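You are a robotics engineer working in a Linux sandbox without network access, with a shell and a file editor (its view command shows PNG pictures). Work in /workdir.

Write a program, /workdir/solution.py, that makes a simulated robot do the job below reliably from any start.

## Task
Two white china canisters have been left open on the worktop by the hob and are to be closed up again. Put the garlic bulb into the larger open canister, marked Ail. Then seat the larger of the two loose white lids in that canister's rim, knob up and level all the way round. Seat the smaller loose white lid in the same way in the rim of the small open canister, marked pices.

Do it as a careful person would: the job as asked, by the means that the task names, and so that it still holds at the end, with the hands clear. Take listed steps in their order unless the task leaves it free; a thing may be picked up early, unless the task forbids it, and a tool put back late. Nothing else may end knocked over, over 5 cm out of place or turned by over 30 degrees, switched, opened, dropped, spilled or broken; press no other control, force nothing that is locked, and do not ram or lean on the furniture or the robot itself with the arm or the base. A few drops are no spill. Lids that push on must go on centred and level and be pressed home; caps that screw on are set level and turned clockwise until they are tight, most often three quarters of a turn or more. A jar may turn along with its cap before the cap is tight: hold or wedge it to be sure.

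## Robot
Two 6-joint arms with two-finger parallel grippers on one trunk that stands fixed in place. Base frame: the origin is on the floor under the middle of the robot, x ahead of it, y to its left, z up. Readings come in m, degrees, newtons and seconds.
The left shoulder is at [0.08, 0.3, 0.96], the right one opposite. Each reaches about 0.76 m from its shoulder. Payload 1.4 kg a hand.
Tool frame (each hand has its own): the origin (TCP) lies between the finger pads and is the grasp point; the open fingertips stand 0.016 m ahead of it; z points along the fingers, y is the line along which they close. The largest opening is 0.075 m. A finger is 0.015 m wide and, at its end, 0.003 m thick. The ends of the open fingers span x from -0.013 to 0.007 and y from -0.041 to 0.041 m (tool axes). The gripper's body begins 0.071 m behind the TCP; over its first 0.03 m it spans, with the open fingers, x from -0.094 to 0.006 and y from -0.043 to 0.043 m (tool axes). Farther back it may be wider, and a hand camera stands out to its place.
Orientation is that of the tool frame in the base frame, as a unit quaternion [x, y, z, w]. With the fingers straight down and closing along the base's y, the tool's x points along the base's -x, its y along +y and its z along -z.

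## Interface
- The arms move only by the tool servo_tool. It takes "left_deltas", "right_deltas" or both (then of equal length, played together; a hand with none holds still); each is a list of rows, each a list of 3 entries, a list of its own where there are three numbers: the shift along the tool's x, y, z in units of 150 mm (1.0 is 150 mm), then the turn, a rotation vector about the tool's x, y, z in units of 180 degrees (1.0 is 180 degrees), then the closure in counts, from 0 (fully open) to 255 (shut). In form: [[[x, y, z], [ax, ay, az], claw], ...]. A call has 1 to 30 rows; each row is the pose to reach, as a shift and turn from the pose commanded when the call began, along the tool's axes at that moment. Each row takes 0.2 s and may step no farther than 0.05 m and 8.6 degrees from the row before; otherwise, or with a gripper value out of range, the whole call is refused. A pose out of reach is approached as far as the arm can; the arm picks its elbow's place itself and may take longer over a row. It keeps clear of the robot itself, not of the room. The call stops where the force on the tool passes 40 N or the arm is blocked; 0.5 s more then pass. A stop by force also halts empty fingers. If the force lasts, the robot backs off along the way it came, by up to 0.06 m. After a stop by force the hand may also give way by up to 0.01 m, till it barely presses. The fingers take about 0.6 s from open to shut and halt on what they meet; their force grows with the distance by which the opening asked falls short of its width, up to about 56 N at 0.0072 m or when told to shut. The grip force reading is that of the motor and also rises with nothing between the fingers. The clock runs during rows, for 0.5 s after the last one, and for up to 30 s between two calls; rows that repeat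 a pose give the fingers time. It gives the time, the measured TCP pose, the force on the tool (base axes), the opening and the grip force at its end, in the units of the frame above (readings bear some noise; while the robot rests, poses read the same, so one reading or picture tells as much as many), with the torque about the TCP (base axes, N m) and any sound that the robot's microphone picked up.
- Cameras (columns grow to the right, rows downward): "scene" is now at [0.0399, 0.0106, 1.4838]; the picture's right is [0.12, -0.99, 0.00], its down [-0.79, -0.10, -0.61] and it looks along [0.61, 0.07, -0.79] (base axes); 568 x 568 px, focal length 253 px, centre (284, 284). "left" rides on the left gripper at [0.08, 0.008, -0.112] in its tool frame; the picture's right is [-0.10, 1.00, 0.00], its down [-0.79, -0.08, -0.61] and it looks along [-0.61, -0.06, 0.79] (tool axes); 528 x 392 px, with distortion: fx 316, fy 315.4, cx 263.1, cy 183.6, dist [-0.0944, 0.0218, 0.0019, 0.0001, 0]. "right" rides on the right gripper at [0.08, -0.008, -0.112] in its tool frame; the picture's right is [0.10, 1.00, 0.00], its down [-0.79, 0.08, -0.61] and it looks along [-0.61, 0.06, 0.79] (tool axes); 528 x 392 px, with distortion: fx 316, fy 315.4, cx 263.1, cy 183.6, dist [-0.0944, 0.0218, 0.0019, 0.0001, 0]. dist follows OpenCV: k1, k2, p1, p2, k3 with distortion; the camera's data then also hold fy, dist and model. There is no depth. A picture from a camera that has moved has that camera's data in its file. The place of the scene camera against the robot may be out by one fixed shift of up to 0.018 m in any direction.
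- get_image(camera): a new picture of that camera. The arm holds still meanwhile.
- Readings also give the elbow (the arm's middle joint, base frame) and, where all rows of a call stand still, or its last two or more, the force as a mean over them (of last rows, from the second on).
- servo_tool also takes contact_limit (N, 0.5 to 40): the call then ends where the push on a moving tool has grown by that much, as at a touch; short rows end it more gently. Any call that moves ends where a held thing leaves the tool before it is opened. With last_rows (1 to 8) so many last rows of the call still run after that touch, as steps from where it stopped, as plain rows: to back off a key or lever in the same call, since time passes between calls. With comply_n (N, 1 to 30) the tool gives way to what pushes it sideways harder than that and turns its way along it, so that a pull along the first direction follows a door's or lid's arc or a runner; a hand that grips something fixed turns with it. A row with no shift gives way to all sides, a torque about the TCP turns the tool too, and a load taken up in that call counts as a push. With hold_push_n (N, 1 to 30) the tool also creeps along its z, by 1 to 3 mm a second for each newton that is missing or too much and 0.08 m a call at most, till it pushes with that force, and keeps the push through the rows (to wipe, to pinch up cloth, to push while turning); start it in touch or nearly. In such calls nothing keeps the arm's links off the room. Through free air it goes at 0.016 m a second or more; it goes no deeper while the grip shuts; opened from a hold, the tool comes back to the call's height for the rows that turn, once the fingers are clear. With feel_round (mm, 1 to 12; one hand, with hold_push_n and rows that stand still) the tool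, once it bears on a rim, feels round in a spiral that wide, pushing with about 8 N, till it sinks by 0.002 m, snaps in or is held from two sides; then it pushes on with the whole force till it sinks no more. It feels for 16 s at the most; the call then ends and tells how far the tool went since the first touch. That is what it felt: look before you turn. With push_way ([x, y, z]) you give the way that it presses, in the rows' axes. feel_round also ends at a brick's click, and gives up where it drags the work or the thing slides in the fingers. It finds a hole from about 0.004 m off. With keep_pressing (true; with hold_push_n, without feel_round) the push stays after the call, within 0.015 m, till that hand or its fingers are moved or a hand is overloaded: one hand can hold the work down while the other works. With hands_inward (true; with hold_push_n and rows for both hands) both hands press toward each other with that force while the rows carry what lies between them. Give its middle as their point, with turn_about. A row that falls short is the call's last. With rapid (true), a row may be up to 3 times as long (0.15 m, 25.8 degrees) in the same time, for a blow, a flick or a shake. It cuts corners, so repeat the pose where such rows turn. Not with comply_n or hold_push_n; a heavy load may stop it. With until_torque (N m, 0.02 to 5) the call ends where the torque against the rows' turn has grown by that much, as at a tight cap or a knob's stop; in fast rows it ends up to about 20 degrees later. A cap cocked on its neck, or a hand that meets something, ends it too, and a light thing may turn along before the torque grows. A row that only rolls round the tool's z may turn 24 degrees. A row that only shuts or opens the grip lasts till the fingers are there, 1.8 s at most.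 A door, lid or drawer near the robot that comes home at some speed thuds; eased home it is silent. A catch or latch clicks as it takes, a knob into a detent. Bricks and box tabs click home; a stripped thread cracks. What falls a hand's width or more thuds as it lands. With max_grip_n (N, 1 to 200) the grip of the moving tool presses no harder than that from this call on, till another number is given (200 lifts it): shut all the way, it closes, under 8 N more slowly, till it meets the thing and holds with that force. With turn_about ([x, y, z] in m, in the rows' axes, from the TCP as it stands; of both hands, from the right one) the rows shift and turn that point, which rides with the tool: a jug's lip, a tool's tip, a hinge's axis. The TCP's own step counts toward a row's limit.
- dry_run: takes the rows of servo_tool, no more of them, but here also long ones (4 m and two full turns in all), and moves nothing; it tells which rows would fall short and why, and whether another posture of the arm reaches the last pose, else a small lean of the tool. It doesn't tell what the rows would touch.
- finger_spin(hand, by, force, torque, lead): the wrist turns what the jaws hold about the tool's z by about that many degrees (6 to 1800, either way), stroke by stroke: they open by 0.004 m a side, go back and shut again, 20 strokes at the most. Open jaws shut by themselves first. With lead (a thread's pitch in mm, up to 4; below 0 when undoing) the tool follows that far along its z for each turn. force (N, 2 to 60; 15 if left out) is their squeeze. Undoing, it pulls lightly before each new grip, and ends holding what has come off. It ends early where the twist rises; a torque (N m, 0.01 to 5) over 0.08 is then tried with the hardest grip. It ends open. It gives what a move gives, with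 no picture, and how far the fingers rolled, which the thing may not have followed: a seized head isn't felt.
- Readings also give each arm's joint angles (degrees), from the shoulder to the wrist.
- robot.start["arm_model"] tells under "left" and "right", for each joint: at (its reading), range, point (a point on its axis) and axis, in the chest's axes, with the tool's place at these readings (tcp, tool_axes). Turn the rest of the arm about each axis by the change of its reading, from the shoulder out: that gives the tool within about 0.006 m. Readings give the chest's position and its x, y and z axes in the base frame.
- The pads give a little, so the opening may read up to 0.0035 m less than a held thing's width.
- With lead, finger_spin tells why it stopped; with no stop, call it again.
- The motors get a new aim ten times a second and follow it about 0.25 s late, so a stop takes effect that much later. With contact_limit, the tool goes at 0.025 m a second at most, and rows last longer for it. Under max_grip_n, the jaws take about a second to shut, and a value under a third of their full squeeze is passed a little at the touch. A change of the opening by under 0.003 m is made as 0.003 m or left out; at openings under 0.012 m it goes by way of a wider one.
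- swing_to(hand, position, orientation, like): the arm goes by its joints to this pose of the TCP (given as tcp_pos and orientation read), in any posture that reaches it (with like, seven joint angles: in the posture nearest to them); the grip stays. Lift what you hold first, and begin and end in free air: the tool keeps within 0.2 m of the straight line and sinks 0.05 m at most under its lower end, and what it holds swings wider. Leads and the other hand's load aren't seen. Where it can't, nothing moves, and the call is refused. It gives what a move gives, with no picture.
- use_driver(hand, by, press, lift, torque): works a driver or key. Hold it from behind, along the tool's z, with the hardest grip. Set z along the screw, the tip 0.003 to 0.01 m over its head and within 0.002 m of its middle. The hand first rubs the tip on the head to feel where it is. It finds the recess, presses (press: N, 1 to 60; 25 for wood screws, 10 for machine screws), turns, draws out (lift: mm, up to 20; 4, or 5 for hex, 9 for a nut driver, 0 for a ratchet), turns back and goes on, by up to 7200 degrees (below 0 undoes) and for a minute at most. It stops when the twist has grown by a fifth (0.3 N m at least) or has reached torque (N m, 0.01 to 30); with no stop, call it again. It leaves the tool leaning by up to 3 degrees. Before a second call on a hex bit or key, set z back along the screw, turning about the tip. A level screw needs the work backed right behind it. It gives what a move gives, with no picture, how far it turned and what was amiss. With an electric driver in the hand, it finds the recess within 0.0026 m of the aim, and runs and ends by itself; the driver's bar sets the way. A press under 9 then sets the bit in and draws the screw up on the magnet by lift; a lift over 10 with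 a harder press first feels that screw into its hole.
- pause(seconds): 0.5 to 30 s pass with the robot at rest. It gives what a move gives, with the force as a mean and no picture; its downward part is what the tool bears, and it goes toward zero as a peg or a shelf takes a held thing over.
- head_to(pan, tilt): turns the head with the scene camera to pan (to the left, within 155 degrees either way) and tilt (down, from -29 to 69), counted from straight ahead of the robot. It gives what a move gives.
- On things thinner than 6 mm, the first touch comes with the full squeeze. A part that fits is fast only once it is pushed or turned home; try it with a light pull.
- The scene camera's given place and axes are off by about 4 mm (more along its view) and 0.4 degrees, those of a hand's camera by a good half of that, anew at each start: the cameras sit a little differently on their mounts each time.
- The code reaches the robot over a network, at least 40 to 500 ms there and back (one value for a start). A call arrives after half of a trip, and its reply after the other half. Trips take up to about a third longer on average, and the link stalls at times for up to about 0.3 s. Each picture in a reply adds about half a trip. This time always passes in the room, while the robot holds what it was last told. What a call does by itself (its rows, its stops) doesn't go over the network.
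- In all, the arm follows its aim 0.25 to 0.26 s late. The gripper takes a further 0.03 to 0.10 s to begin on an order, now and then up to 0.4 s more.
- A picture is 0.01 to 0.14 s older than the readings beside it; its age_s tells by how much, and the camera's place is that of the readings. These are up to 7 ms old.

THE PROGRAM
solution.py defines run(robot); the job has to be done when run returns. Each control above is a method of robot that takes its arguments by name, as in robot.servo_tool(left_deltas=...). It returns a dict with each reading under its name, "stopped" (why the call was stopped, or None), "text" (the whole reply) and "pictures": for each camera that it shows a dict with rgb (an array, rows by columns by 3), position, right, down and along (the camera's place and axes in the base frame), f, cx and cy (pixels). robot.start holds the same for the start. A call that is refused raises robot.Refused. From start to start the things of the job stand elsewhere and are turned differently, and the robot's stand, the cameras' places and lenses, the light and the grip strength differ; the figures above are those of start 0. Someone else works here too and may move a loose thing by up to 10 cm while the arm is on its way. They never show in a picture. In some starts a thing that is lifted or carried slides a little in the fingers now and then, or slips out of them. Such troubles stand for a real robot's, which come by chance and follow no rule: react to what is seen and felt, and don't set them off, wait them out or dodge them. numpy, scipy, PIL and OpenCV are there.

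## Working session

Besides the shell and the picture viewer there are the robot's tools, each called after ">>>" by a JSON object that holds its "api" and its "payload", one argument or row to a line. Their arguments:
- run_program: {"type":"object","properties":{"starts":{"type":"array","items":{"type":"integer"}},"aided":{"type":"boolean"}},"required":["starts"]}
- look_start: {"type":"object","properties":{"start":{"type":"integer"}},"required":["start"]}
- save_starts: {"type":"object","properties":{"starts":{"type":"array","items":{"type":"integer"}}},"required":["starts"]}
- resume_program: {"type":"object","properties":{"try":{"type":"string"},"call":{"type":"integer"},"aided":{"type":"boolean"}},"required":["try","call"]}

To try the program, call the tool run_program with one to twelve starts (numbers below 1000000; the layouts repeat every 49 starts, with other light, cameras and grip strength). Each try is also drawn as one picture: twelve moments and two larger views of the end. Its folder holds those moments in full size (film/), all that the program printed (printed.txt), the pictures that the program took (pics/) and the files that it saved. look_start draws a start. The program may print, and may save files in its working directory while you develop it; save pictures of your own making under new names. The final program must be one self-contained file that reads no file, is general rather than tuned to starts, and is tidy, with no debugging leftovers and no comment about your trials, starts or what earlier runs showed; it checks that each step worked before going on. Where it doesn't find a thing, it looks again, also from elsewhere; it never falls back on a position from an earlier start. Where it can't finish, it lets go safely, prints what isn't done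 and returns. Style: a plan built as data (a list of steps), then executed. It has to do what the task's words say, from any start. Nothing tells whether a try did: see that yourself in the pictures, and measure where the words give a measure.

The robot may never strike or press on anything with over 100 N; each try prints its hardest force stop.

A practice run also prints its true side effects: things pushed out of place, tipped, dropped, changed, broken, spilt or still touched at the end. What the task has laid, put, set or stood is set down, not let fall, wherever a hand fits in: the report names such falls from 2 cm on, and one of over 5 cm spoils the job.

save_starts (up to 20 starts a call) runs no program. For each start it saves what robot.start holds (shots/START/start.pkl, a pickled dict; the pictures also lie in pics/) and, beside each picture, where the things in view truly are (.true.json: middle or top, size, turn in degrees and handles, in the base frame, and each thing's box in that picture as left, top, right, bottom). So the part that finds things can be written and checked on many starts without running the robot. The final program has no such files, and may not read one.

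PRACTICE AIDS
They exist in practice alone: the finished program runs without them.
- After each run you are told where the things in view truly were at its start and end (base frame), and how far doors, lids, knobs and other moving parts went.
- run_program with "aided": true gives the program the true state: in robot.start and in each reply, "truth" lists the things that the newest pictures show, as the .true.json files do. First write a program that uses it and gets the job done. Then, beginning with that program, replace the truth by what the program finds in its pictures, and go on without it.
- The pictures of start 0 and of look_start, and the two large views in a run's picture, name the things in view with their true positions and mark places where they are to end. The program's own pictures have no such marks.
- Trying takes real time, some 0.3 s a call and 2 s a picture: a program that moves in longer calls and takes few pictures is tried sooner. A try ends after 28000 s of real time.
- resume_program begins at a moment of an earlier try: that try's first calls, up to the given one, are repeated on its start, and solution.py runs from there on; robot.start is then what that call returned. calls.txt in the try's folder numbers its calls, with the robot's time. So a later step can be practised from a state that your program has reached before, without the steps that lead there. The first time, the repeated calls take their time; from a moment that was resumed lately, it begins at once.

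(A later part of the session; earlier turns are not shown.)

```bash
cd /workdir/dev; cat p8_job.py
```

```text
# ---------------------------------------------------------------- the robot at its work

Grip = namedtuple("Grip", "height ahead opening force widths cost")
GRIPS = {"lid": [Grip(0.029, 0.002, 0.048, 25, (0.011, 0.028), 0)],
         "bulb": [Grip(0.019, 0.002, 0.075, 14, (0.035, 0.068), 0)]}
Carry = namedtuple("Carry", "cost hand grip way spot")
STAGING_COST = 6


class Job:
    def __init__(self, robot):
        self.robot = robot
        self.hands = [Hand(robot, side) for side in SIDE]
        self.things = make_things()
        self.stowed = []
        self.head = None

    def standing(self, *but):
        away = [hand.load for hand in self.hands] + list(but)
        return [t for t in self.things.values() if t.p is not None and t not in away]

    # -- seeing

    def survey(self, least=0.5):
        """Check all things in a picture from the head, and seek those that aren't there; gives those not found."""
        view = View(self.robot.get_image(camera="scene")["pictures"]["scene"])
        held = [hand.load for hand in self.hands if hand.load is not None]
        known = [t for t in self.standing() if still_there(view, t, self.standing(t) + held)] + held
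        wanted = [t for t in self.things.values() if t not in known + self.stowed]
        found = find_standing(view, wanted, known, least)
        self.head = view
        return [t for t in wanted if t not in found]

    def find_load(self, hand, view):
        """Fit a held lid anew, as it may have slid or swung in the fingers."""
        thing, (p, R) = hand.load, hand.pose
        before, give = (thing.p, thing.R), leeway(0.005, 0.005, 8, 10)
        fit_outlines(view, {thing: give})
        if thing.match < 0.8:
            poses = [(p + S @ (before[0] - p) + d * view.R[:, 2], S @ before[1])
                     for S in (turn(math.radians(a) * R[:, 1]) for a in range(-28, 29, 7))
                     for d in (-0.012, -0.006, 0, 0.006, 0.012)]
            seek_thing(view, thing, (), poses, pixel_shifts(15, 54), give)
        if thing.match > 0.45:
            hand.take(thing)
        hand.carry_along()

    def look(self, hand, loose=None):
        """Fit the hand's camera and the things in its sight to a new picture; gives those that were seen."""
        view, doubt = hand.picture(), hand.doubt
        hand.carry_along()
        if hand.load is not None:
            if hand.load.kind == "lid":
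                self.find_load(hand, view)
            view.cover([contour(view, hand.load.p + part @ hand.load.R.T, 9)[2] for part in hand.load.parts], 4)
        before = {t: (t.p, t.R) for t in self.standing()}
        free = {t: leeway(0.003, 0, 0, t.yaw_doubt * t.square) for t in before}
        if loose is not None:
            free[loose] = leeway(0.006, 0.005, 6, 6 * loose.square)
        camera = doubt * leeway(0.01, 0.01, 2.5, 2.5), hand.pose[0] + hand.pose[1] @ WRIST, view.p, view.R
        if doubt > 0.3:
            line_up(view, list(before), doubt)
        left = fit_outlines(view, free, (), camera)
        seen = [t for t in before if t.match > 0.5 and t.shown > 0.1]
        for thing in before:
            if thing in seen:
                thing.yaw_doubt = max(1.0, math.degrees(left[thing][5]))
            else:
                thing.p, thing.R = before[thing]
        if seen:
            hand.learn(view)
            hand.carry_along()
        return seen

    def see(self, hand, thing):
        if thing not in self.look(hand, thing if thing.p[2] > WORKTOP + 0.02 else None):
            raise Trouble(f"the {hand.side} hand doesn't see the {thing.name} where it was")

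    # -- moving

    def check_move(self, hand, stopped):
        hand.carry_along()
        if hand.load is not None and hand.opening < hand.grip.widths[0]:
            lost, hand.load = hand.load, None
            lost.p = None
            raise Trouble(f"the {lost.name} slipped out of the {hand.side} hand")
        if stopped and stopped != "out of reach":
            raise Trouble(f"the {hand.side} hand {stopped}")

    def travel(self, hand, p, R):
        self.check_move(hand, hand.send(find_route(hand, (p, R), self.standing())))

    def settle(self, hand, p, R, tries=5, within=0.0012):
        """Move straight to a pose, and again by what is missing."""
        for _ in range(tries):
            if norm(hand.pose[0] - p) > within or angle_between(hand.pose[1], R) > 2:
                self.check_move(hand, hand.nudge(p, R))

    def back_off(self, hand, lift=0.04, back=0.02):
        p, R = hand.pose
        behind = -rot("z", bearing(hand.side, p))[:, 0]
        while back < 0.1 and strain(hand, p + lift * UP + back * behind, R) == math.inf:
            back += 0.01
        self.settle(hand, p + lift * UP + back * behind, R, tries=1)

    def raise_hands(self):
        for hand in self.hands:
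            p, _ = hand.order
            orders = hand.line_to(np.array([p[0] - 0.03, p[1], WORKTOP + 0.09]), aim(0, 5))
            hand.send(orders + joint_path(hand.side, orders[-1], home_pose(hand.side)))

    def park(self, hand):
        p, R = home_pose(hand.side)
        if norm(hand.pose[0] - p) > 0.05:
            if hand.load is None:
                hand.closure = 0
            self.travel(hand, p, R)

    def come_near(self, hand, thing, point, heading, tilt):
        """Go to a pose short of a point, well clear of everything, and see the thing from there."""
        for other in self.hands:
            if other is not hand:
                self.park(other)
        balls = hand_balls(hand, FULL_OPENING) if hand.load is None else np.r_[hand_balls(hand, hand.opening), load_balls(hand)]
        poses, costs = [], []
        for back, lift, less in itertools.product((0.05, 0.08, 0.11, 0.14), (0.035, 0.05, 0.07, 0.09), (0, 8, 16, 24, 32)):
            p, R = point - back * rot("z", heading)[:, 0] + lift * UP, aim(heading, tilt - less)
            sight = (R @ hand.mount[1]).T @ (thing.at(0.6 * thing.height) - p - R @ hand.mount[0])
            poses.append((p, R))
            costs.append(strain(hand, p, R) + max(0.0, -sight[1] / sight[2] - 0.25) * 25 + less / 16 + back * 12 + lift * 8)
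        costs += np.maximum(0, 0.04 - np.minimum(*room(poses, balls, self.standing()))) * 400
        if costs.min() == math.inf:
            raise Trouble(f"the {hand.side} hand can't get a view of the {thing.name}")
        self.travel(hand, *poses[costs.argmin()])
        self.see(hand, thing)

    # -- planning

    def takes(self, hand, thing, grip, point=None):
        point = thing.at(grip.height) if point is None else point
        others = [t for t in self.standing(thing) if norm(t.p[:2] - point[:2]) > 0.03]
        return ways(hand, point, others, grip.opening, grip.ahead) + (0, 0, grip.cost)

    def puts(self, hand, thing, grip, canister):
        point = canister.at(canister.height + (grip.height if thing.kind == "lid" else 0.015))
        return ways(hand, point, self.standing(thing, canister), grip.opening, grip.ahead)

    def free_spots(self, thing):
        """Bare places on the worktop, among the things, that both hands reach best."""
        x, y = np.meshgrid(np.arange(0.3, 0.76, 0.025), np.arange(-0.3, 0.36, 0.025))
        spots = np.c_[x.ravel(), y.ravel(), np.full(x.size, WORKTOP)]
        disc = lathe([(r, 0.0) for r in (0.01, thing.radius, thing.radius + 0.03)], 12, 2.0)
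        bare = sample(wood_of(self.head), self.head.project(spots[:, None] + disc)).mean(1) > 0.96
        hull = cv2.convexHull(np.array([t.p[:2] for t in self.things.values() if t.p is not None], np.float32))
        for k, spot in enumerate(spots):
            bare[k] &= cv2.pointPolygonTest(hull, spot[:2].tolist(), True) > -0.06
            bare[k] &= all(norm(spot[:2] - t.p[:2]) > 1.1 * (t.radius + thing.radius) + 0.02 for t in self.standing(thing))
        return sorted(spots[bare], key=lambda spot: max(norm(spot - arm_foot(side)) for side in SIDE))[:24]

    def plan_carry(self, thing, canister):
        """Which hand takes the thing, and how; by way of a spot on the worktop where that is much easier."""
        grips = GRIPS[thing.kind]
        takes = {(hand, grip): self.takes(hand, thing, grip) for hand in self.hands for grip in grips}
        puts = {hand: self.puts(hand, thing, grips[0], canister) for hand in self.hands}
        plans = []
        for hand in self.hands:
            cost, way = best_pair(thing, takes[hand, grips[0]], puts[hand], canister.yaw - thing.yaw)
            plans.append(Carry(cost, hand, grips[0], way, None))
        if min(plan.cost for plan in plans) > STAGING_COST + 3:
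            for spot in self.free_spots(thing):
                there = {(hand, grip): self.takes(hand, thing, grip, spot + grip.height * UP) for hand, grip in takes}
                for yaw in range(0, 90, 15) if thing.square else (0,):
                    onward = min(best_pair(thing, there[hand, grips[0]], puts[hand], canister.yaw - yaw)[0]
                                 for hand in self.hands)
                    for hand, grip in takes:
                        cost, way = best_pair(thing, takes[hand, grip], there[hand, grip], yaw - thing.yaw, level=True)
                        plans.append(Carry(cost + onward + STAGING_COST, hand, grip, way, (spot, yaw)))
        best = min(plans, key=lambda plan: plan.cost)
        if best.cost == math.inf:
            raise Trouble(f"no hand can bring the {thing.name} to the {canister.name}")
        return best

    def way_to_put(self, hand, options, yaw, level=False):
        """The best of these headings and tilts for the thing as it lies in the hand."""
        if not len(options):
            raise Trouble(f"the {hand.side} hand can't reach where the {hand.load.name} goes")
        held = [aim(heading, tilt) @ hand.load_pose[1] for heading, tilt, _ in options]
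        lean = np.array([-math.degrees(math.asin(R[:, 2] @ rot("z", way[0])[:, 0])) for R, way in zip(held, options)])
        if hand.load.kind != "lid":
            k = np.argmin(options[:, 2] + level * np.abs(lean) / 4)
            return options[k, 0], options[k, 1]
        twist = wrap(np.array([yaw_of(R) for R in held]) - yaw, 90)
        k = np.argmin(options[:, 2] + misfit(-np.abs(lean) if level else lean, twist))
        return options[k, 0] - np.clip(twist[k], -3, 3), options[k, 1] - (lean[k] if abs(lean[k]) < 2.5 else 0)

    # -- handling

    def pick(self, thing, plan):
        hand, grip, R = plan.hand, plan.grip, aim(*plan.way)
        hand.closure = 0
        self.come_near(hand, thing, thing.at(grip.height), *plan.way)
        self.settle(hand, thing.at(grip.height + 0.015) - 0.03 * R[:, 2], R, tries=1)
        self.see(hand, thing)
        hand.closure = closure_for(grip.opening)
        for _ in range(3):
            self.settle(hand, thing.at(grip.height) - grip.ahead * R[:, 2], R, within=0.002)
            self.see(hand, thing)
            if norm(thing.at(grip.height) - grip.ahead * R[:, 2] - hand.pose[0]) < 0.0035:
                break
        hand.set_opening(0, rows=5, max_grip_n=grip.force)
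        if not grip.widths[0] < hand.opening < grip.widths[1]:
            raise Trouble(f"the {hand.side} hand didn't get hold of the {thing.name}")
        hand.take(thing)
        hand.grip = grip
        self.back_off(hand, back=0.005)
        self.look(hand)

    def let_go(self, hand, opening):
        thing = hand.load
        hand.carry_along()
        hand.load = None
        hand.set_opening(opening)
        return thing

    def set_down(self, hand, spot, yaw):
        thing, grip = hand.load, hand.grip
        R = aim(*self.way_to_put(hand, self.takes(hand, thing, grip, spot + grip.height * UP), yaw, level=True))
        self.travel(hand, hand.bringing(spot + 0.04 * UP, R), R)
        self.look(hand)
        self.settle(hand, hand.bringing(spot + 0.01 * UP, R), R, tries=2, within=0.003)
        self.look(hand)
        self.settle(hand, hand.bringing(spot - 0.001 * UP, R), R, tries=2, within=0.002)
        self.let_go(hand, grip.opening)
        thing.stand(*thing.p[:2], thing.yaw)
        self.back_off(hand, lift=0.05, back=0.04)
        self.park(hand)

    def fetch(self, thing, canister):
        """Get a thing into a hand that can bring it to the canister."""
        for _ in range(3):
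            plan = self.plan_carry(thing, canister)
            self.pick(thing, plan)
            if plan.spot is None:
                return plan.hand
            self.set_down(plan.hand, *plan.spot)
            self.find(thing, canister)
        raise Trouble(f"the {thing.name} didn't get to a hand that reaches the {canister.name}")

    def drop_in(self, hand, thing, canister):
        """Lower a thing into a canister as far as the fingers go, and let go of it."""
        heading, tilt = self.way_to_put(hand, self.puts(hand, thing, hand.grip, canister), 0)
        R, middle = aim(heading, tilt), hand.grip.height * UP
        self.come_near(hand, canister, canister.at(canister.height + 0.03), heading, tilt)
        for above in (0.05, 0.03):
            self.settle(hand, hand.bringing(canister.at(canister.height + above), R, middle), R, tries=3, within=0.003)
            self.see(hand, canister)
        self.settle(hand, hand.bringing(canister.at(canister.height + 0.008), R, middle), R, tries=2, within=0.003)
        if norm((thing.at(hand.grip.height) - canister.p)[:2]) > 0.014:
            raise Trouble(f"the {thing.name} didn't get over the {canister.name}")
        self.let_go(hand, min(FULL_OPENING, hand.opening + 0.012)).p = None
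        self.back_off(hand, lift=0.05, back=0.01)
        self.park(hand)
        if thing in self.survey(least=0.7):
            self.stowed.append(thing)

    def seat(self, hand, lid, canister):
        """Set a lid into a canister's rim: near edge first where the arm's reach tilts it."""
        def rim(above):
            return canister.at(canister.height - PLUG_DEPTH + above)

        def edge_on(above):
            edge = (hand.load_pose[1].T @ R.T @ near) * (1, 1, 0) + PLUG_DEPTH * UP
            return hand.bringing(rim(above + PLUG_DEPTH) + near, R, edge)

        self.come_near(hand, canister, rim(0.02 + KNOB_HEIGHT),
                       *self.way_to_put(hand, self.puts(hand, lid, hand.grip, canister), canister.yaw))
        heading, tilt = self.way_to_put(hand, self.puts(hand, lid, hand.grip, canister), canister.yaw)
        R, near = aim(heading, tilt), -lid.radius * rot("z", heading)[:, 0]
        for above, tries in ((0.03, 2), (0.013, 5)):
            self.settle(hand, edge_on(above), R, tries)
            self.see(hand, canister)
        self.settle(hand, edge_on(0.01), R)
        if lid.lean > 5:
            self.settle(hand, edge_on(0.001), R, tries=2)
            self.look(hand)
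            hand.set_opening(0, max_grip_n=3)
            self.look(hand)
        self.settle(hand, hand.bringing(rim(KNOB_HEIGHT - 0.001), R, KNOB_HEIGHT * UP), R, tries=3)
        self.look(hand)
        self.let_go(hand, hand.grip.opening)
        lid.p, lid.R = rim(0), rot("z", lid.yaw)
        self.back_off(hand, lift=0.025, back=0.04)
        self.see(hand, lid)
        off = lid.p - rim(0)
        if norm(off[:2]) > 0.006 or off[2] > 0.003 or lid.lean > 3.5 or abs(wrap(lid.yaw - canister.yaw, 90)) > 15:
            raise Trouble(f"the {lid.name} isn't seated true")
        canister.close_with(lid)
        lid.p = None
        self.stowed.append(lid)
        self.park(hand)

    # -- steps

    def find(self, *needed):
        missing = [t for t in self.survey() if t in needed]
        if missing:
            raise Trouble(f"the {missing[0].name} isn't to be seen")

    def regroup(self):
        for hand in self.hands:
            if norm(hand.pose[0] - home_pose(hand.side)[0]) > 0.05:
                if hand.load is None:
                    hand.set_opening(max(hand.opening, 0.05))
                self.back_off(hand)
                self.park(hand)

    def work_through(self, step):
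        thing, canister = self.things[step.thing], self.things[step.canister]
        for _ in range(6):
            try:
                hand = next((hand for hand in self.hands if hand.load is thing), None)
                if thing.p is None or thing.p[2] < WORKTOP + 0.02 or hand is not None:
                    self.regroup()
                    self.find(thing, canister)
                step.action(self, hand or self.fetch(thing, canister), thing, canister)
            except Trouble as trouble:
                print(f"{step.words}: {trouble}")
            if thing in self.stowed:
                return True
        return False


Step = namedtuple("Step", "words thing canister action")
PLAN = [Step("put the garlic into the large canister", "garlic", "large canister", Job.drop_in),
        Step("seat the large lid on the large canister", "large lid", "large canister", Job.seat),
        Step("seat the small lid on the small canister", "small lid", "small canister", Job.seat)]


def run(robot):
    job = Job(robot)
    job.raise_hands()
    for index, step in enumerate(PLAN):
        if not job.work_through(step):
            print("Not done:", "; ".join(left.words for left in PLAN[index:]))
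            break
    job.regroup()
```

```bash
cd /workdir/dev; cat dbg.py hooks.py v.sh rp.py fake.py mont.py; cat /tmp/bench.py /tmp/lay.py /tmp/t_scene.py; ls ../runs ../runs/013*/ | head -80
```

```text
import pickle
NAMES={'large canister':'garlic canister','small canister':'spice canister','large lid':'garlic canister lid','small lid':'spice canister lid','garlic':'garlic bulb','salt canister':'salt canister'}
np.set_printoptions(precision=1,suppress=True,linewidth=170)
class Spy:
    """records all calls"""
    def __init__(s,robot):
        s._r=robot;s.start=robot.start;s.Refused=robot.Refused;s.log=[('start',{},robot.start)];s.truth={};s.out=open('dbg.txt','w');s.n=0;s.t=0;s.see(robot.start)
    def see(s,rep):
        for x in rep.get('truth',[]): s.truth[x['name']]=x
        s.t=rep.get('time',s.t)
    def __getattr__(s,name):
        def call(**k):
            rep=getattr(s._r,name)(**k);s.log.append((name,k,rep));s.see(rep);return rep
        return call
    def say(s,*a):
        print('[%d %.0fs]'%(len(s.log)-1,s.t),*a,file=s.out,flush=True)
    def tr(s,name):
        x=s.truth[NAMES[name]];return '%s yaw %d tilt %d z %s'%(x['centre'],x['yaw'],x['tilt'],x['foot_top_z'])
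    def draw(s,view,things,tag):
        im=np.ascontiguousarray(view.rgb.astype(np.uint8));im[view.open<0.5]//=2
        im=cv2.resize(im,None,fx=2,fy=2,interpolation=cv2.INTER_CUBIC)
        for t,(P,N,_) in outlines(view,[t for t in things if t.p is not None],[],3).items():
            for u in view.project(P): cv2.circle(im,(int(u[0]*2+1),int(u[1]*2+1)),1,(255,0,0),-1)
        if view.rgb.shape[0]<500: im=im[::-1,::-1]
        cv2.imwrite('d%03d_%s.jpg'%(len(s.log)-1,tag.replace(' ','_')),im[...,::-1],[cv2.IMWRITE_JPEG_QUALITY,85])
    def save(s):
        pickle.dump(s.log,open('log.pkl','wb'));s.out.close()

def _hook(cls,name,after=None,before=None):
    f=getattr(cls,name)
    def g(self,*a,**k):
        if before: before(self,*a,**k)
        r=f(self,*a,**k)
        if after: after(self,r,*a,**k)
        return r
    setattr(cls,name,g)
def _pic(h,v): h.lastview=v
_hook(Hand,'picture',_pic)
def _sent(h,r,orders,**k):
    q,_,sp=solve_arm(h.side,*orders[-1])
    G.say('  send',h.side,len(orders),(r or '')[:70],'err',(h.read[0]-orders[-1][0])*1000,'%.1fdeg'%angle_between(h.read[1],orders[-1][1]),'spare %.0f q4 %.0f'%(sp*1000,q[3]),'F',h.force,'op %.1f'%(h.opening*1000),k or '')
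_hook(Hand,'send',_sent)
def tilt_of(R): return math.degrees(math.acos(-R[2,2]))
def _look(j,seen,h,loose=None):
    G.say('look',h.side,' '.join('%s%s:%.2f/%.2f'%(t.name[0]+t.name.split()[-1][0],'' if t in seen else '?',t.match,t.shown) for t in j.standing() if t.shown>0.05),'shift',h.shift*1000,'twist',np.degrees(turn_of(h.twist)),'tilt %.0f'%tilt_of(h.pose[1]),
      '' if h.load is None else 'LOAD %.2f %.2f grip %s lean %.1f yaw %.0f'%(h.load.match,h.load.shown,1000*(h.load_pose[0]+h.load_pose[1]@[0,0,h.grip.height]),h.load.lean,h.load.yaw)+(' TRUE '+G.tr(h.load.name) if G.truth else ''))
    for a,b in (('large lid','large canister'),('small lid','small canister')):
        l,c=j.things[a],j.things[b]
        if l.p is not None and c.p is not None and norm((l.p-c.p)[:2])<.03:
            t=''
            if G.truth:
                x,y=G.truth[NAMES[a]],G.truth[NAMES[b]];t='TRUE %s lean %d dyaw %d can %s'%((np.array(x['centre'])-y['centre']-(0,0,c.height/2+.0125))*1000,x['tilt'],wrap(x['yaw']-y['yaw'],90),y['centre'])
            G.say('    REL est',(l.at(.0185)-c.at(c.height+.0125))*1000,'lean %.1f dyaw %.0f'%(l.lean,wrap(l.yaw-c.yaw,90)),t)
    G.draw(h.lastview,list(j.things.values()),h.side)
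_hook(Job,'look',_look)
def _survey(j,r,*a,**k):
    G.say('survey',' '.join('%s(%.0f,%.0f,%.0f)%.2f'%(t.name[0]+t.name.split()[-1][0],t.p[0]*1000,t.p[1]*1000,t.yaw,getattr(t,'merit',0)) for t in j.things.values() if t.p is not None))
_hook(Job,'survey',_survey)
def spy(robot):
    global G
    G=Spy(robot);return G
def _plan(j,r,t,c): G.say('PLAN',t.name,'cost %.1f'%r.cost,r.hand.side,'h',r.grip.height,'way',r.way,'off bearing %.0f'%(r.way[0]-bearing(r.hand.side,t.p)),'off axis %.0f'%wrap(r.way[0]-t.yaw,90),r.spot and (r.spot[0]*100,r.spot[1]))
_hook(Job,'plan_carry',_plan)
_hook(Job,'way_to_put',lambda j,r,h,*a,**k:G.say('PUT',np.array(r),'tilt now %.0f'%tilt_of(h.pose[1])))
_init=Trouble.__init__
def _tr(s,*a): _init(s,*a);G.say('TROUBLE',*a)
Trouble.__init__=_tr
_run=run
def run(robot):
    try: _run(spy(robot))
    finally: G.save()
#!/bin/bash
# brief view of a run: v.sh RUNDIR [from] [to] ; S=1 shows sends
awk -v a=${2:-0} -v b=${3:-9999} '{n=substr($1,2)+0} n>=a&&n<=b' /workdir/runs/$1*/dbg.txt | { if [ -z "$S" ]; then grep -v "send .* err" ; else cat; fi; } | sed -E 's/ +/ /g; s/\[ /[/g; s/ z \[[^]]*\]//; s/ can \[.*//; s/twist \[[^]]*\] //' | cut -c1-${W:-200}
"""helpers to replay logged pictures"""
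import pickle,os,sys
import numpy as np
exec(open('/workdir/solution.py').read().split('def run(robot)')[0])
class Rep:
    Refused=Exception
    def __init__(s,run): s.L=pickle.load(open(f'/workdir/runs/{run}/log.pkl','rb'));s.start=s.L[0][2];s.i=0
    def get_image(s,camera): return s.L[s.i][2]
def at(j,r,i):
    """bring the job to call i"""
    r.i=i
    for k in range(i,-1,-1):
        if 'left_tcp_pos' in r.L[k][2]:
            for h in j.hands: h.note(r.L[k][2])
            break
"""crude stand-in robot: python3 fake.py START... ; runs ../solution.py in /tmp/fake/START"""
import sys,os,pickle,time,traceback,numpy as np,cv2,math,io,contextlib
from scipy.spatial.transform import Rotation
src=open('/workdir/solution.py').read()
TR=pickle.load(open('/tmp/truths.pkl','rb'))
NM={'large canister':'garlic canister','small canister':'spice canister','large lid':'garlic canister lid','small lid':'spice canister lid','garlic':'garlic bulb','salt canister':'salt canister'}
class Refused(Exception): pass
class Fake:
    Refused=Refused
    def __init__(s,n,M):
        s.M=M;s.rng=np.random.default_rng(n);st=pickle.load(open(f'/workdir/shots/{n%49}/start.pkl','rb'));s.st=st;s.t=0;s.calls=0;s.hits={}
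        s.T=M['make_things']()
        for k,t in list(s.T.items()):
            if NM[k] in TR[n%49]: x=TR[n%49][NM[k]];t.stand(*x['centre'][:2],x['yaw'])
            else: del s.T[k]
        s.H={h:M['Hand'](type('R',(),{'start':st}),h) for h in('left','right')}
        for h in s.H.values(): h.shift=s.rng.normal(0,.004,3);h.twist=M['turn'](s.rng.normal(0,.025,3));h.op=.075
        s.cam={k:v for k,v in st['pictures']['scene'].items() if k!='rgb'};s.sshift=s.rng.normal(0,.007,3)*(1,1,0)
        s.start=dict(st);s.start.pop('truth',0);s.start['pictures']=dict(st['pictures'],scene=s.get_image('scene')['pictures']['scene'])
    def truth(s):
        return [dict(name=NM[k],centre=np.round(t.at(t.height/2),3).tolist(),yaw=t.yaw,tilt=t.lean,foot_top_z=0) for k,t in s.T.items()]
    def reply(s,stopped=None,text=''):
        r=dict(stopped=stopped,text=text,time=s.t,truth=s.truth())
        for k,h in s.H.items():
            r[k+'_tcp_pos']=h.read[0].tolist();r[k+'_orientation']=Rotation.from_matrix(h.read[1]).as_quat().tolist();r[k+'_opening']=h.op;r[k+'_force']=[0,0,0];r[k+'_grip_force']=0
        return r
    def servo_tool(s,left_deltas=None,right_deltas=None,**k):
        M=s.M;s.calls+=1;text=''
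        for side,rows in(('left',left_deltas),('right',right_deltas)):
            if rows is None: continue
            h=s.H[side];p0,R0=h.order;prev=h.order
            if not 0<len(rows)<=30: raise Refused('rows')
            for d,a,c in rows:
                p,R=p0+R0@np.array(d)*.15,R0@M['turn'](np.array(a)*np.pi)
                if np.linalg.norm(p-prev[0])>.05 or M['angle_between'](R,prev[1])>8.6 or not 0<=c<=255: raise Refused('step')
                prev=p,R;q,_,sp=M['solve_arm'](side,p,R);s.t+=.2
                if sp<0 or abs(q[3])>88.5: text='out of reach';h.order=h.read;break
                h.order=h.read=p,R;h.carry_along();op=.075*(1-c/255);P,Q=h.pose
                if h.load is None:
                    for t in s.T.values():
                        if t.kind in('lid','bulb'):
                            for z,w in ((.029,.0172),) if t.kind=='lid' else ((.018,.052),(.043,.007)):
                                if op<w<=h.op and np.linalg.norm(t.at(z)-P)<.013 and h.load is None: h.take(t);h.w=w
                if h.load is not None and op>h.w:
                    t=h.load;h.load=None;z=.9
                    for c_ in s.T.values():
                        if c_.kind=='canister' and np.linalg.norm(c_.p[:2]-t.p[:2])<.03: z=.9+(c_.height-.006 if t.kind=='lid' else .005)
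                    s.hits['fall '+t.name]=round(t.p[2]-z,3);t.stand(*t.p[:2],t.yaw);t.p[2]=z
                h.op=max(op,h.w) if h.load is not None else op
                B=M['hand_balls'](h,h.op)
                if P[0]>.35 or P[2]>.95:
                  for t in s.T.values():
                    if t is not h.load and np.linalg.norm(t.p[:2]-P[:2])>.035:
                        f,g=M['room']([(P,Q)],B if h.load is None else np.r_[B,M['load_balls'](h)],[t])
                        if g[0]<0: s.hits[t.name]=min(s.hits.get(t.name,0),round(float(g[0]),3))
                        if f[0]<0 and P[2]>.9: s.hits['top']=min(s.hits.get('top',0),round(float(f[0]),3))
        s.t+=.6;return s.reply(None,text)
    def pause(s,seconds): return s.reply()
    def head_to(s,pan,tilt):
        r=s.M['rot'];R=r('z',pan)@r('y',tilt);s.cam.update(along=R[:,0],right=-R[:,1],down=-R[:,2]);return s.reply()
    def get_image(s,camera):
        M=s.M;s.calls+=1
        if camera=='scene':
            pic=dict(s.cam,rgb=np.zeros((568,568,3),np.uint8));v=M['View'](pic);v.p=v.p+s.sshift
        else:
            h=s.H[camera];pic=dict(s.st['pictures'][camera]);p,R=h.read;C=R@h.mount[1]
            pic.update(position=p+R@h.mount[0],right=C[:,0],down=C[:,1],along=C[:,2]);v=M['View'](pic);p,R=h.pose;v.p,v.R=p+R@h.mount[0],R@h.mount[1]
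        im=np.zeros(v.rgb.shape,np.uint8);im[:]=(205,160,95)
        if camera=='scene':
            o=s.st['pictures']['scene']['rgb']
            if s.cam['along'] is s.st['pictures']['scene']['along']:
                w=M['wood_of'](M['View'](s.st['pictures']['scene']));im[cv2.morphologyEx(w,cv2.MORPH_CLOSE,np.ones((45,45)))<.5]=(40,40,45)
        def fill(poly,c): cv2.fillPoly(im,[np.round(poly*16).astype(np.int32)],c,cv2.LINE_AA,4);
        for t in sorted(s.T.values(),key=lambda t:-np.linalg.norm(t.at(t.height)-v.p)):
            if not v.faces(t) or(t.kind=='bulb' and abs(t.p[2]-.905)<1e-6): continue
            for part in t.parts:
                P=M['contour'](v,t.p+part@t.R.T,9)[2];fill(P+(P.mean(0)-P)/np.linalg.norm(P.mean(0)-P,axis=1)[:,None]*.6,(235,235,240))
            if t.mouth is not None and v.p[2]>t.at(t.height)[2]: fill(M['contour'](v,t.p+t.mouth@t.R.T,9)[2],(140,145,155))
        if camera!='scene':
            h.opening=h.op
            for e in h.fingers(): fill(v.project(p+e@R.T),(15,15,15))
        pic['rgb']=im;return dict(stopped=None,text='',pictures={camera:pic},truth=s.truth())
def one(n):
    os.makedirs(f'/tmp/fake/{n}',exist_ok=True);os.chdir(f'/tmp/fake/{n}');os.system('rm -f *');M={};exec(compile(src,'/workdir/solution.py','exec'),M);M0={};exec(src.split('import pickle')[0],M0)
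    F=Fake(n,M0);t=time.process_time();o=io.StringIO()
    with contextlib.redirect_stdout(o):
        try: M['run'](F)
        except Exception: print(traceback.format_exc()[-900:])
    T=F.T;d=lambda a,b:'%.0f/%.0f'%(1000*np.linalg.norm(T[a].p[:2]-T[b].p[:2]),M0['wrap'](T[a].yaw-T[b].yaw,90))
    return f"{n} cpu {time.process_time()-t:.0f} t {F.t:.0f} calls {F.calls} g {d('garlic','large canister').split('/')[0]} L {d('large lid','large canister')} l {d('small lid','small canister')} { {k:float(v) for k,v in F.hits.items() if not(k.startswith('fall') and abs(v)<.01)} } {o.getvalue().strip()}"
if __name__=='__main__':
    import multiprocessing as mp
    cv2.setNumThreads(1)
    with mp.Pool(2) as P:
        for r in P.imap(one,[int(a) for a in sys.argv[1:]]): print(r,flush=True)
import sys
from PIL import Image, ImageDraw
def mont(files,out,cols=3,scale=1.0):
    ims=[Image.open(f).convert('RGB') if isinstance(f,str) else Image.fromarray(f) for f in files]
    w=int(max(i.width for i in ims)*scale);h=int(max(i.height for i in ims)*scale)
    W=Image.new('RGB',(cols*w,((len(ims)+cols-1)//cols)*h))
    for k,i in enumerate(ims):
        i=i.resize((int(i.width*scale),int(i.height*scale)),Image.LANCZOS)
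        ImageDraw.Draw(i).text((3,3),files[k].split('/')[-1] if isinstance(files[k],str) else str(k),fill=(255,0,0))
        W.paste(i,((k%cols)*w,(k//cols)*h))
    W.save(out)
if __name__=='__main__': mont(sys.argv[4:],sys.argv[1],int(sys.argv[2]),float(sys.argv[3]))
exec(open('/workdir/dev/rp.py').read());os.chdir('/tmp');import glob,time
cv2.setNumThreads(1)
def pictures(runs,every=1):
    for run in runs:
        r=Rep(run);j=Job(r);tr={};n=0;held={}
        for i,(name,k,rep) in enumerate(r.L):
            for x in rep.get('truth',[]): tr[x['name']]=x
            if name=='get_image' and k['camera']!='scene':
                at(j,r,i);h=j.hands[k['camera']=='right']
                if h.opening<0.04 or 0.05<h.opening<0.06: continue
                v=h.picture();T=make_things();S=[]
                for t in T.values():
                    x=tr.get(NAMES[t.name])
                    if x and x['centre'][2]<.96 and x['tilt']<2 and abs(x['foot_top_z'][0]-.9)<.002: t.stand(*x['centre'][:2],x['yaw']);S.append(t)
                n+=1
                if n%every==0: yield run,i,h,v,S
def bench(runs,every=1,verbose=False):
    rng=np.random.default_rng(0);out=[]
    for run,i,h,v,S in pictures(runs,every):
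        P0={t:(t.p,t.R) for t in S};piv=h.pose[0]+h.pose[1]@WRIST
        vis=[t for t in S if v.faces(t) and np.abs(v.flat(t.at(t.height/2))).max()<.6]
        if not vis: continue
        t0=min(vis,key=lambda t:norm(t.p-h.pose[0]));p,R=v.p,v.R;res=[]
        for k in range(5):
            for t in S: t.p,t.R=P0[t];t.p=t.p+rng.normal(0,.0015,3)*(1,1,0)*(k>0);t.R=rot('z',rng.normal(0,2)*(k>0))@t.R
            Q=turn(rng.normal(0,.017,3)*(k>0));v.p,v.R=piv+Q@(p-piv)+rng.normal(0,.004,3)*(k>0),Q@R;d=1.0 if k else 1.6
            cam=d*leeway(.01,.01,2.5,2.5),piv,v.p,v.R
            line_up(v,S,d);fit_outlines(v,{t:leeway(.003,0,0,3*t.square) for t in S},(),cam)
            res.append(np.r_[v.R.T@(t0.at(t0.height*.7)-v.p)*1000,t0.match])
            if k==0: p,R=v.p,v.R
        res=np.array(res);e=np.linalg.norm(res[:,:3]-np.median(res[:,:3],0),axis=1);out.append((e.max(),res[:,3].mean()))
        if verbose and(e.max()>2.5 or res[:,3].min()<.65): print(run,i,t0.name,'spread',e,'match',(res[:,3]*100).astype(int),'shown %.2f'%t0.shown)
    out=np.array(out);print(len(out),'median spread %.2f  >2.5mm: %d  match %.3f'%(np.median(out[:,0]),(out[:,0]>2.5).sum(),out[:,1].mean()))
if __name__=='__main__': bench(sys.argv[1:],1,True)
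import json,numpy as np,glob,pickle
N={'garlic canister':'C','spice canister':'c','garlic canister lid':'L','spice canister lid':'l','garlic bulb':'g','salt canister':'S'}
A={}
for s in range(49):
    d={}
    for f in glob.glob(f'shots/{s}/pics/000_*.true.json'):
        j=json.load(open(f)); j=j if isinstance(j,list) else j.get('things',j)
        for x in j: d[x['name']]=x
    A[s]=d
    o=''
    for n,k in N.items():
        if n not in d: o+=f'{k} -- ';continue
        p=np.array(d[n]['centre'][:2]);r=[np.linalg.norm(p-(0.06,y)) for y in (0.3,-0.3)]
        o+=f'{k}({p[0]*100:.0f},{p[1]*100:.0f})'+(f'{r[0]*100:.0f}/{r[1]*100:.0f} ' if k!='S' else '')
    print(s,o)
pickle.dump(A,open('/tmp/truths.pkl','wb'))
import sys,json,pickle,time,glob
exec(''.join(open(f'/workdir/dev/{f}').read() for f in ('p1_head.py','p2_things.py','p3_vision.py','p4_scene.py','p5_arm.py','dbg.py')))
p=np.array([0.45,0.1,1.0]);R=aim(10,40,20);q=solve_arm('left',p,R)[0];print(q,abs(arm_pose('left',q)[0]-p).max(),abs(arm_pose('left',q)[1]-R).max())
M={};E=[]
for f in sorted(glob.glob('/workdir/shots/*/start.pkl')):
    s=f.split('/')[-2]
    d=pickle.load(open(f,'rb'));v=View(d['pictures']['scene'])
    T={x['name']:x for x in json.load(open(f'/workdir/shots/{s}/pics/000_scene.true.json'))['things']}
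    th=make_things();F=find_standing(v,list(th.values()),[])
    e={t.name:t.p[:2]-T[NAMES[t.name]]['centre'][:2] for t in F if NAMES[t.name] in T};m=np.median(list(e.values()),0)
    for t in th.values():
        M.setdefault(t.name,[]).append(t.merit)
        if t not in F: print(s,'missing',t.name)
        elif t.name in e and norm(e[t.name]-m)>0.008: print(s,t.name,(e[t.name]-m)*1000,round(t.merit,2))
for k in M: print(k,np.round(np.sort(M[k])[:6]*100))
../runs:
004_start40
005_start0
006_start0
007_start0
007_start12
007_start2
008_start2
009_start2
010_start18
011_start18
012_start18
013_start18
013_start24

../runs/013_start18/:
calls.txt
d005_left.jpg
d007_left.jpg
d010_left.jpg
d013_left.jpg
d015_left.jpg
d019_left.jpg
d023_left.jpg
d031_right.jpg
d033_right.jpg
d035_right.jpg
d038_right.jpg
d040_right.jpg
d043_right.jpg
d049_right.jpg
d055_right.jpg
d058_right.jpg
d062_left.jpg
d064_left.jpg
d069_left.jpg
d072_left.jpg
d074_left.jpg
d077_left.jpg
d081_left.jpg
d086_left.jpg
d089_left.jpg
dbg.txt
film
film.png
log.pkl
pics
printed.txt
solution.py

../runs/013_start24/:
calls.txt
d005_left.jpg
d007_left.jpg
d013_left.jpg
d016_left.jpg
d018_left.jpg
d022_left.jpg
d027_left.jpg
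d031_left.jpg
d035_left.jpg
d040_left.jpg
d044_left.jpg
d047_left.jpg
d056_right.jpg
d062_right.jpg
d064_right.jpg
d070_right.jpg
d073_right.jpg
d075_right.jpg
d078_right.jpg
d083_right.jpg
d088_right.jpg
d090_right.jpg
d094_right.jpg
d097_right.jpg
d101_left.jpg
d103_left.jpg
d111_left.jpg
d113_left.jpg
```

```bash
cd /workdir; python3 /tmp/lay.py
```

```text
0 C(58,-14)68/54 c(65,12)61/72 L(44,0)49/49 l(34,15)32/53 g(58,24)53/75 S(78,-14)
1 C(70,-0)70/70 c(56,22)50/72 L(55,-7)62/54 l(33,11)33/50 g(68,37)62/91 S -- 
2 C(52,-10)61/51 c(52,14)49/63 L(43,2)46/49 l(35,12)34/51 g(63,29)57/82 S(75,-7)
3 C(63,-2)65/63 c(62,24)56/77 L(52,13)49/62 l(48,32)42/75 g(57,38)52/85 S -- 
4 C(65,-10)71/62 c(64,8)62/69 L(50,0)53/53 l(47,27)41/70 g(65,27)59/81 S -- 
5 C(78,-25)91/72 c(68,0)69/69 L(57,-5)62/57 l(51,13)48/62 g(68,15)63/76 S -- 
6 C(66,-19)78/61 c(68,7)67/72 L(60,-2)63/61 l(47,1)51/52 g(64,27)58/81 S -- 
7 C(65,-12)73/62 c(71,8)68/75 L(50,-4)56/52 l(39,9)39/51 g(49,17)45/63 S(79,-20)
8 C(66,-19)77/61 c(74,2)73/75 L(55,-9)62/53 l(61,8)60/67 g(77,20)71/87 S -- 
9 C(63,-21)77/58 c(64,6)63/68 L(57,-5)62/57 l(37,12)35/52 g(50,14)47/63 S(76,-16)
10 C(66,-10)72/63 c(61,9)59/67 L(52,-5)58/52 l(45,2)48/51 g(68,21)62/80 S(82,-17)
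11 C(70,5)68/73 c(62,22)57/76 L(49,8)49/58 l(51,27)45/73 g(60,33)54/83 S -- 
12 C(56,-0)59/59 c(56,24)51/74 L(44,9)43/55 l(35,16)32/55 g(51,34)45/79 S -- 
13 C(64,-15)74/60 c(63,11)60/70 L(51,-4)56/52 l(50,16)46/63 g(64,31)58/84 S(81,-18)
14 C(58,-12)67/55 c(68,7)66/72 L(46,3)49/52 l(54,15)50/65 g(68,23)62/81 S -- 
15 C(50,-15)63/47 c(65,-2)67/65 L(54,1)56/57 l(41,14)38/56 g(67,9)65/72 S(58,-32)
16 C(64,-19)76/59 c(60,5)60/64 L(50,-6)57/50 l(52,14)49/64 g(48,23)43/68 S -- 
17 C(68,-14)76/64 c(67,9)65/73 L(50,-8)58/50 l(54,12)51/64 g(59,24)53/76 S -- 
18 C(57,-3)61/58 c(60,15)56/70 L(44,5)46/52 l(38,14)36/55 g(49,23)44/68 S(75,-7)
19 C(75,-13)82/71 c(68,-1)69/69 L(51,-10)60/49 l(56,4)56/60 g(73,19)68/83 S -- 
20 C(70,2)69/71 c(61,16)57/71 L(48,-0)52/51 l(44,11)43/56 g(69,32)63/88 S -- 
21 C(68,-1)69/68 c(60,10)58/67 L(49,2)51/53 l(46,17)42/62 g(72,26)66/86 S -- 
22 C(59,-17)71/54 c(60,15)56/70 L(46,-1)51/49 l(36,11)36/51 g(66,40)61/92 S -- 
23 C(67,-10)73/64 c(66,16)62/76 L(59,3)59/62 l(44,10)42/55 g(65,33)59/86 S -- 
24 C(72,-8)76/70 c(74,10)71/78 L(50,3)51/55 l(56,17)51/68 g(71,29)65/88 S -- 
25 C(64,-5)68/63 c(68,18)63/79 L(48,3)50/53 l(42,20)38/62 g(51,30)45/75 S(80,-12)
26 C(53,-12)63/50 c(62,5)61/66 L(45,-1)50/48 l(39,19)35/59 g(54,32)48/78 S(77,-9)
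27 C(60,-16)72/56 c(73,-3)75/73 L(52,10)50/62 l(54,21)49/70 g(76,11)72/81 S(67,-30)
28 C(65,-15)74/61 c(70,7)68/73 L(55,9)53/62 l(43,17)39/60 g(66,38)61/91 S -- 
29 C(65,-15)74/61 c(67,12)64/74 L(47,-5)54/48 l(48,14)45/61 g(57,26)52/76 S -- 
30 C(62,-15)72/58 c(58,10)56/66 L(53,-4)58/54 l(47,5)48/53 g(55,27)49/75 S -- 
31 C(72,-14)80/68 c(69,14)65/77 L(50,-4)56/51 l(53,19)48/68 g(71,40)65/95 S -- 
32 C(63,-18)75/59 c(68,-0)69/69 L(54,-6)60/53 l(38,11)37/52 g(73,18)68/83 S(82,-17)
33 C(54,-15)66/50 c(65,2)65/67 L(52,0)55/55 l(38,11)37/52 g(58,12)55/67 S(58,-32)
34 C(60,-19)73/55 c(62,-1)64/64 L(48,-0)51/51 l(39,16)36/56 g(76,6)74/78 S(63,-35)
35 C(60,-6)64/59 c(65,18)61/76 L(50,9)49/59 l(42,22)37/64 g(61,34)55/85 S(75,-10)
36 C(66,-18)76/61 c(68,12)64/75 L(57,-4)61/57 l(43,2)46/49 g(73,29)67/89 S -- 
37 C(57,-14)67/54 c(55,9)53/62 L(46,-3)52/48 l(40,12)38/54 g(67,29)61/85 S(78,-14)
38 C(56,-8)63/54 c(59,16)54/70 L(44,2)48/50 l(37,9)38/50 g(49,29)43/73 S(75,-10)
39 C(74,-4)77/73 c(70,11)67/76 L(52,-5)58/52 l(56,12)53/66 g(74,22)68/86 S -- 
40 C(49,-29)73/43 c(62,-13)71/59 L(48,-4)54/49 l(60,16)56/71 g(71,14)67/79 S(63,-35)
41 C(62,-9)68/60 c(63,19)58/76 L(46,11)44/57 l(42,21)37/62 g(59,31)53/81 S -- 
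42 C(73,-6)76/71 c(63,10)60/69 L(44,3)46/50 l(53,16)49/65 g(60,32)54/82 S -- 
43 C(59,-15)70/55 c(68,11)65/74 L(49,3)51/54 l(42,13)40/56 g(50,22)45/68 S(77,-15)
44 C(69,-14)77/65 c(69,17)64/78 L(51,7)51/58 l(33,13)32/51 g(58,25)53/76 S -- 
45 C(54,-14)65/50 c(64,14)60/72 L(47,-2)52/49 l(43,10)42/54 g(54,32)48/78 S(75,-17)
46 C(58,-19)71/53 c(71,-2)73/71 L(54,-1)57/56 l(67,22)62/80 g(79,8)76/82 S(73,-33)
47 C(59,-11)67/56 c(65,14)61/74 L(46,-2)51/48 l(32,11)32/49 g(53,31)47/77 S(76,-16)
48 C(67,-8)72/65 c(63,9)61/69 L(49,-3)54/51 l(44,10)43/55 g(57,25)51/75 S(82,-17)
```

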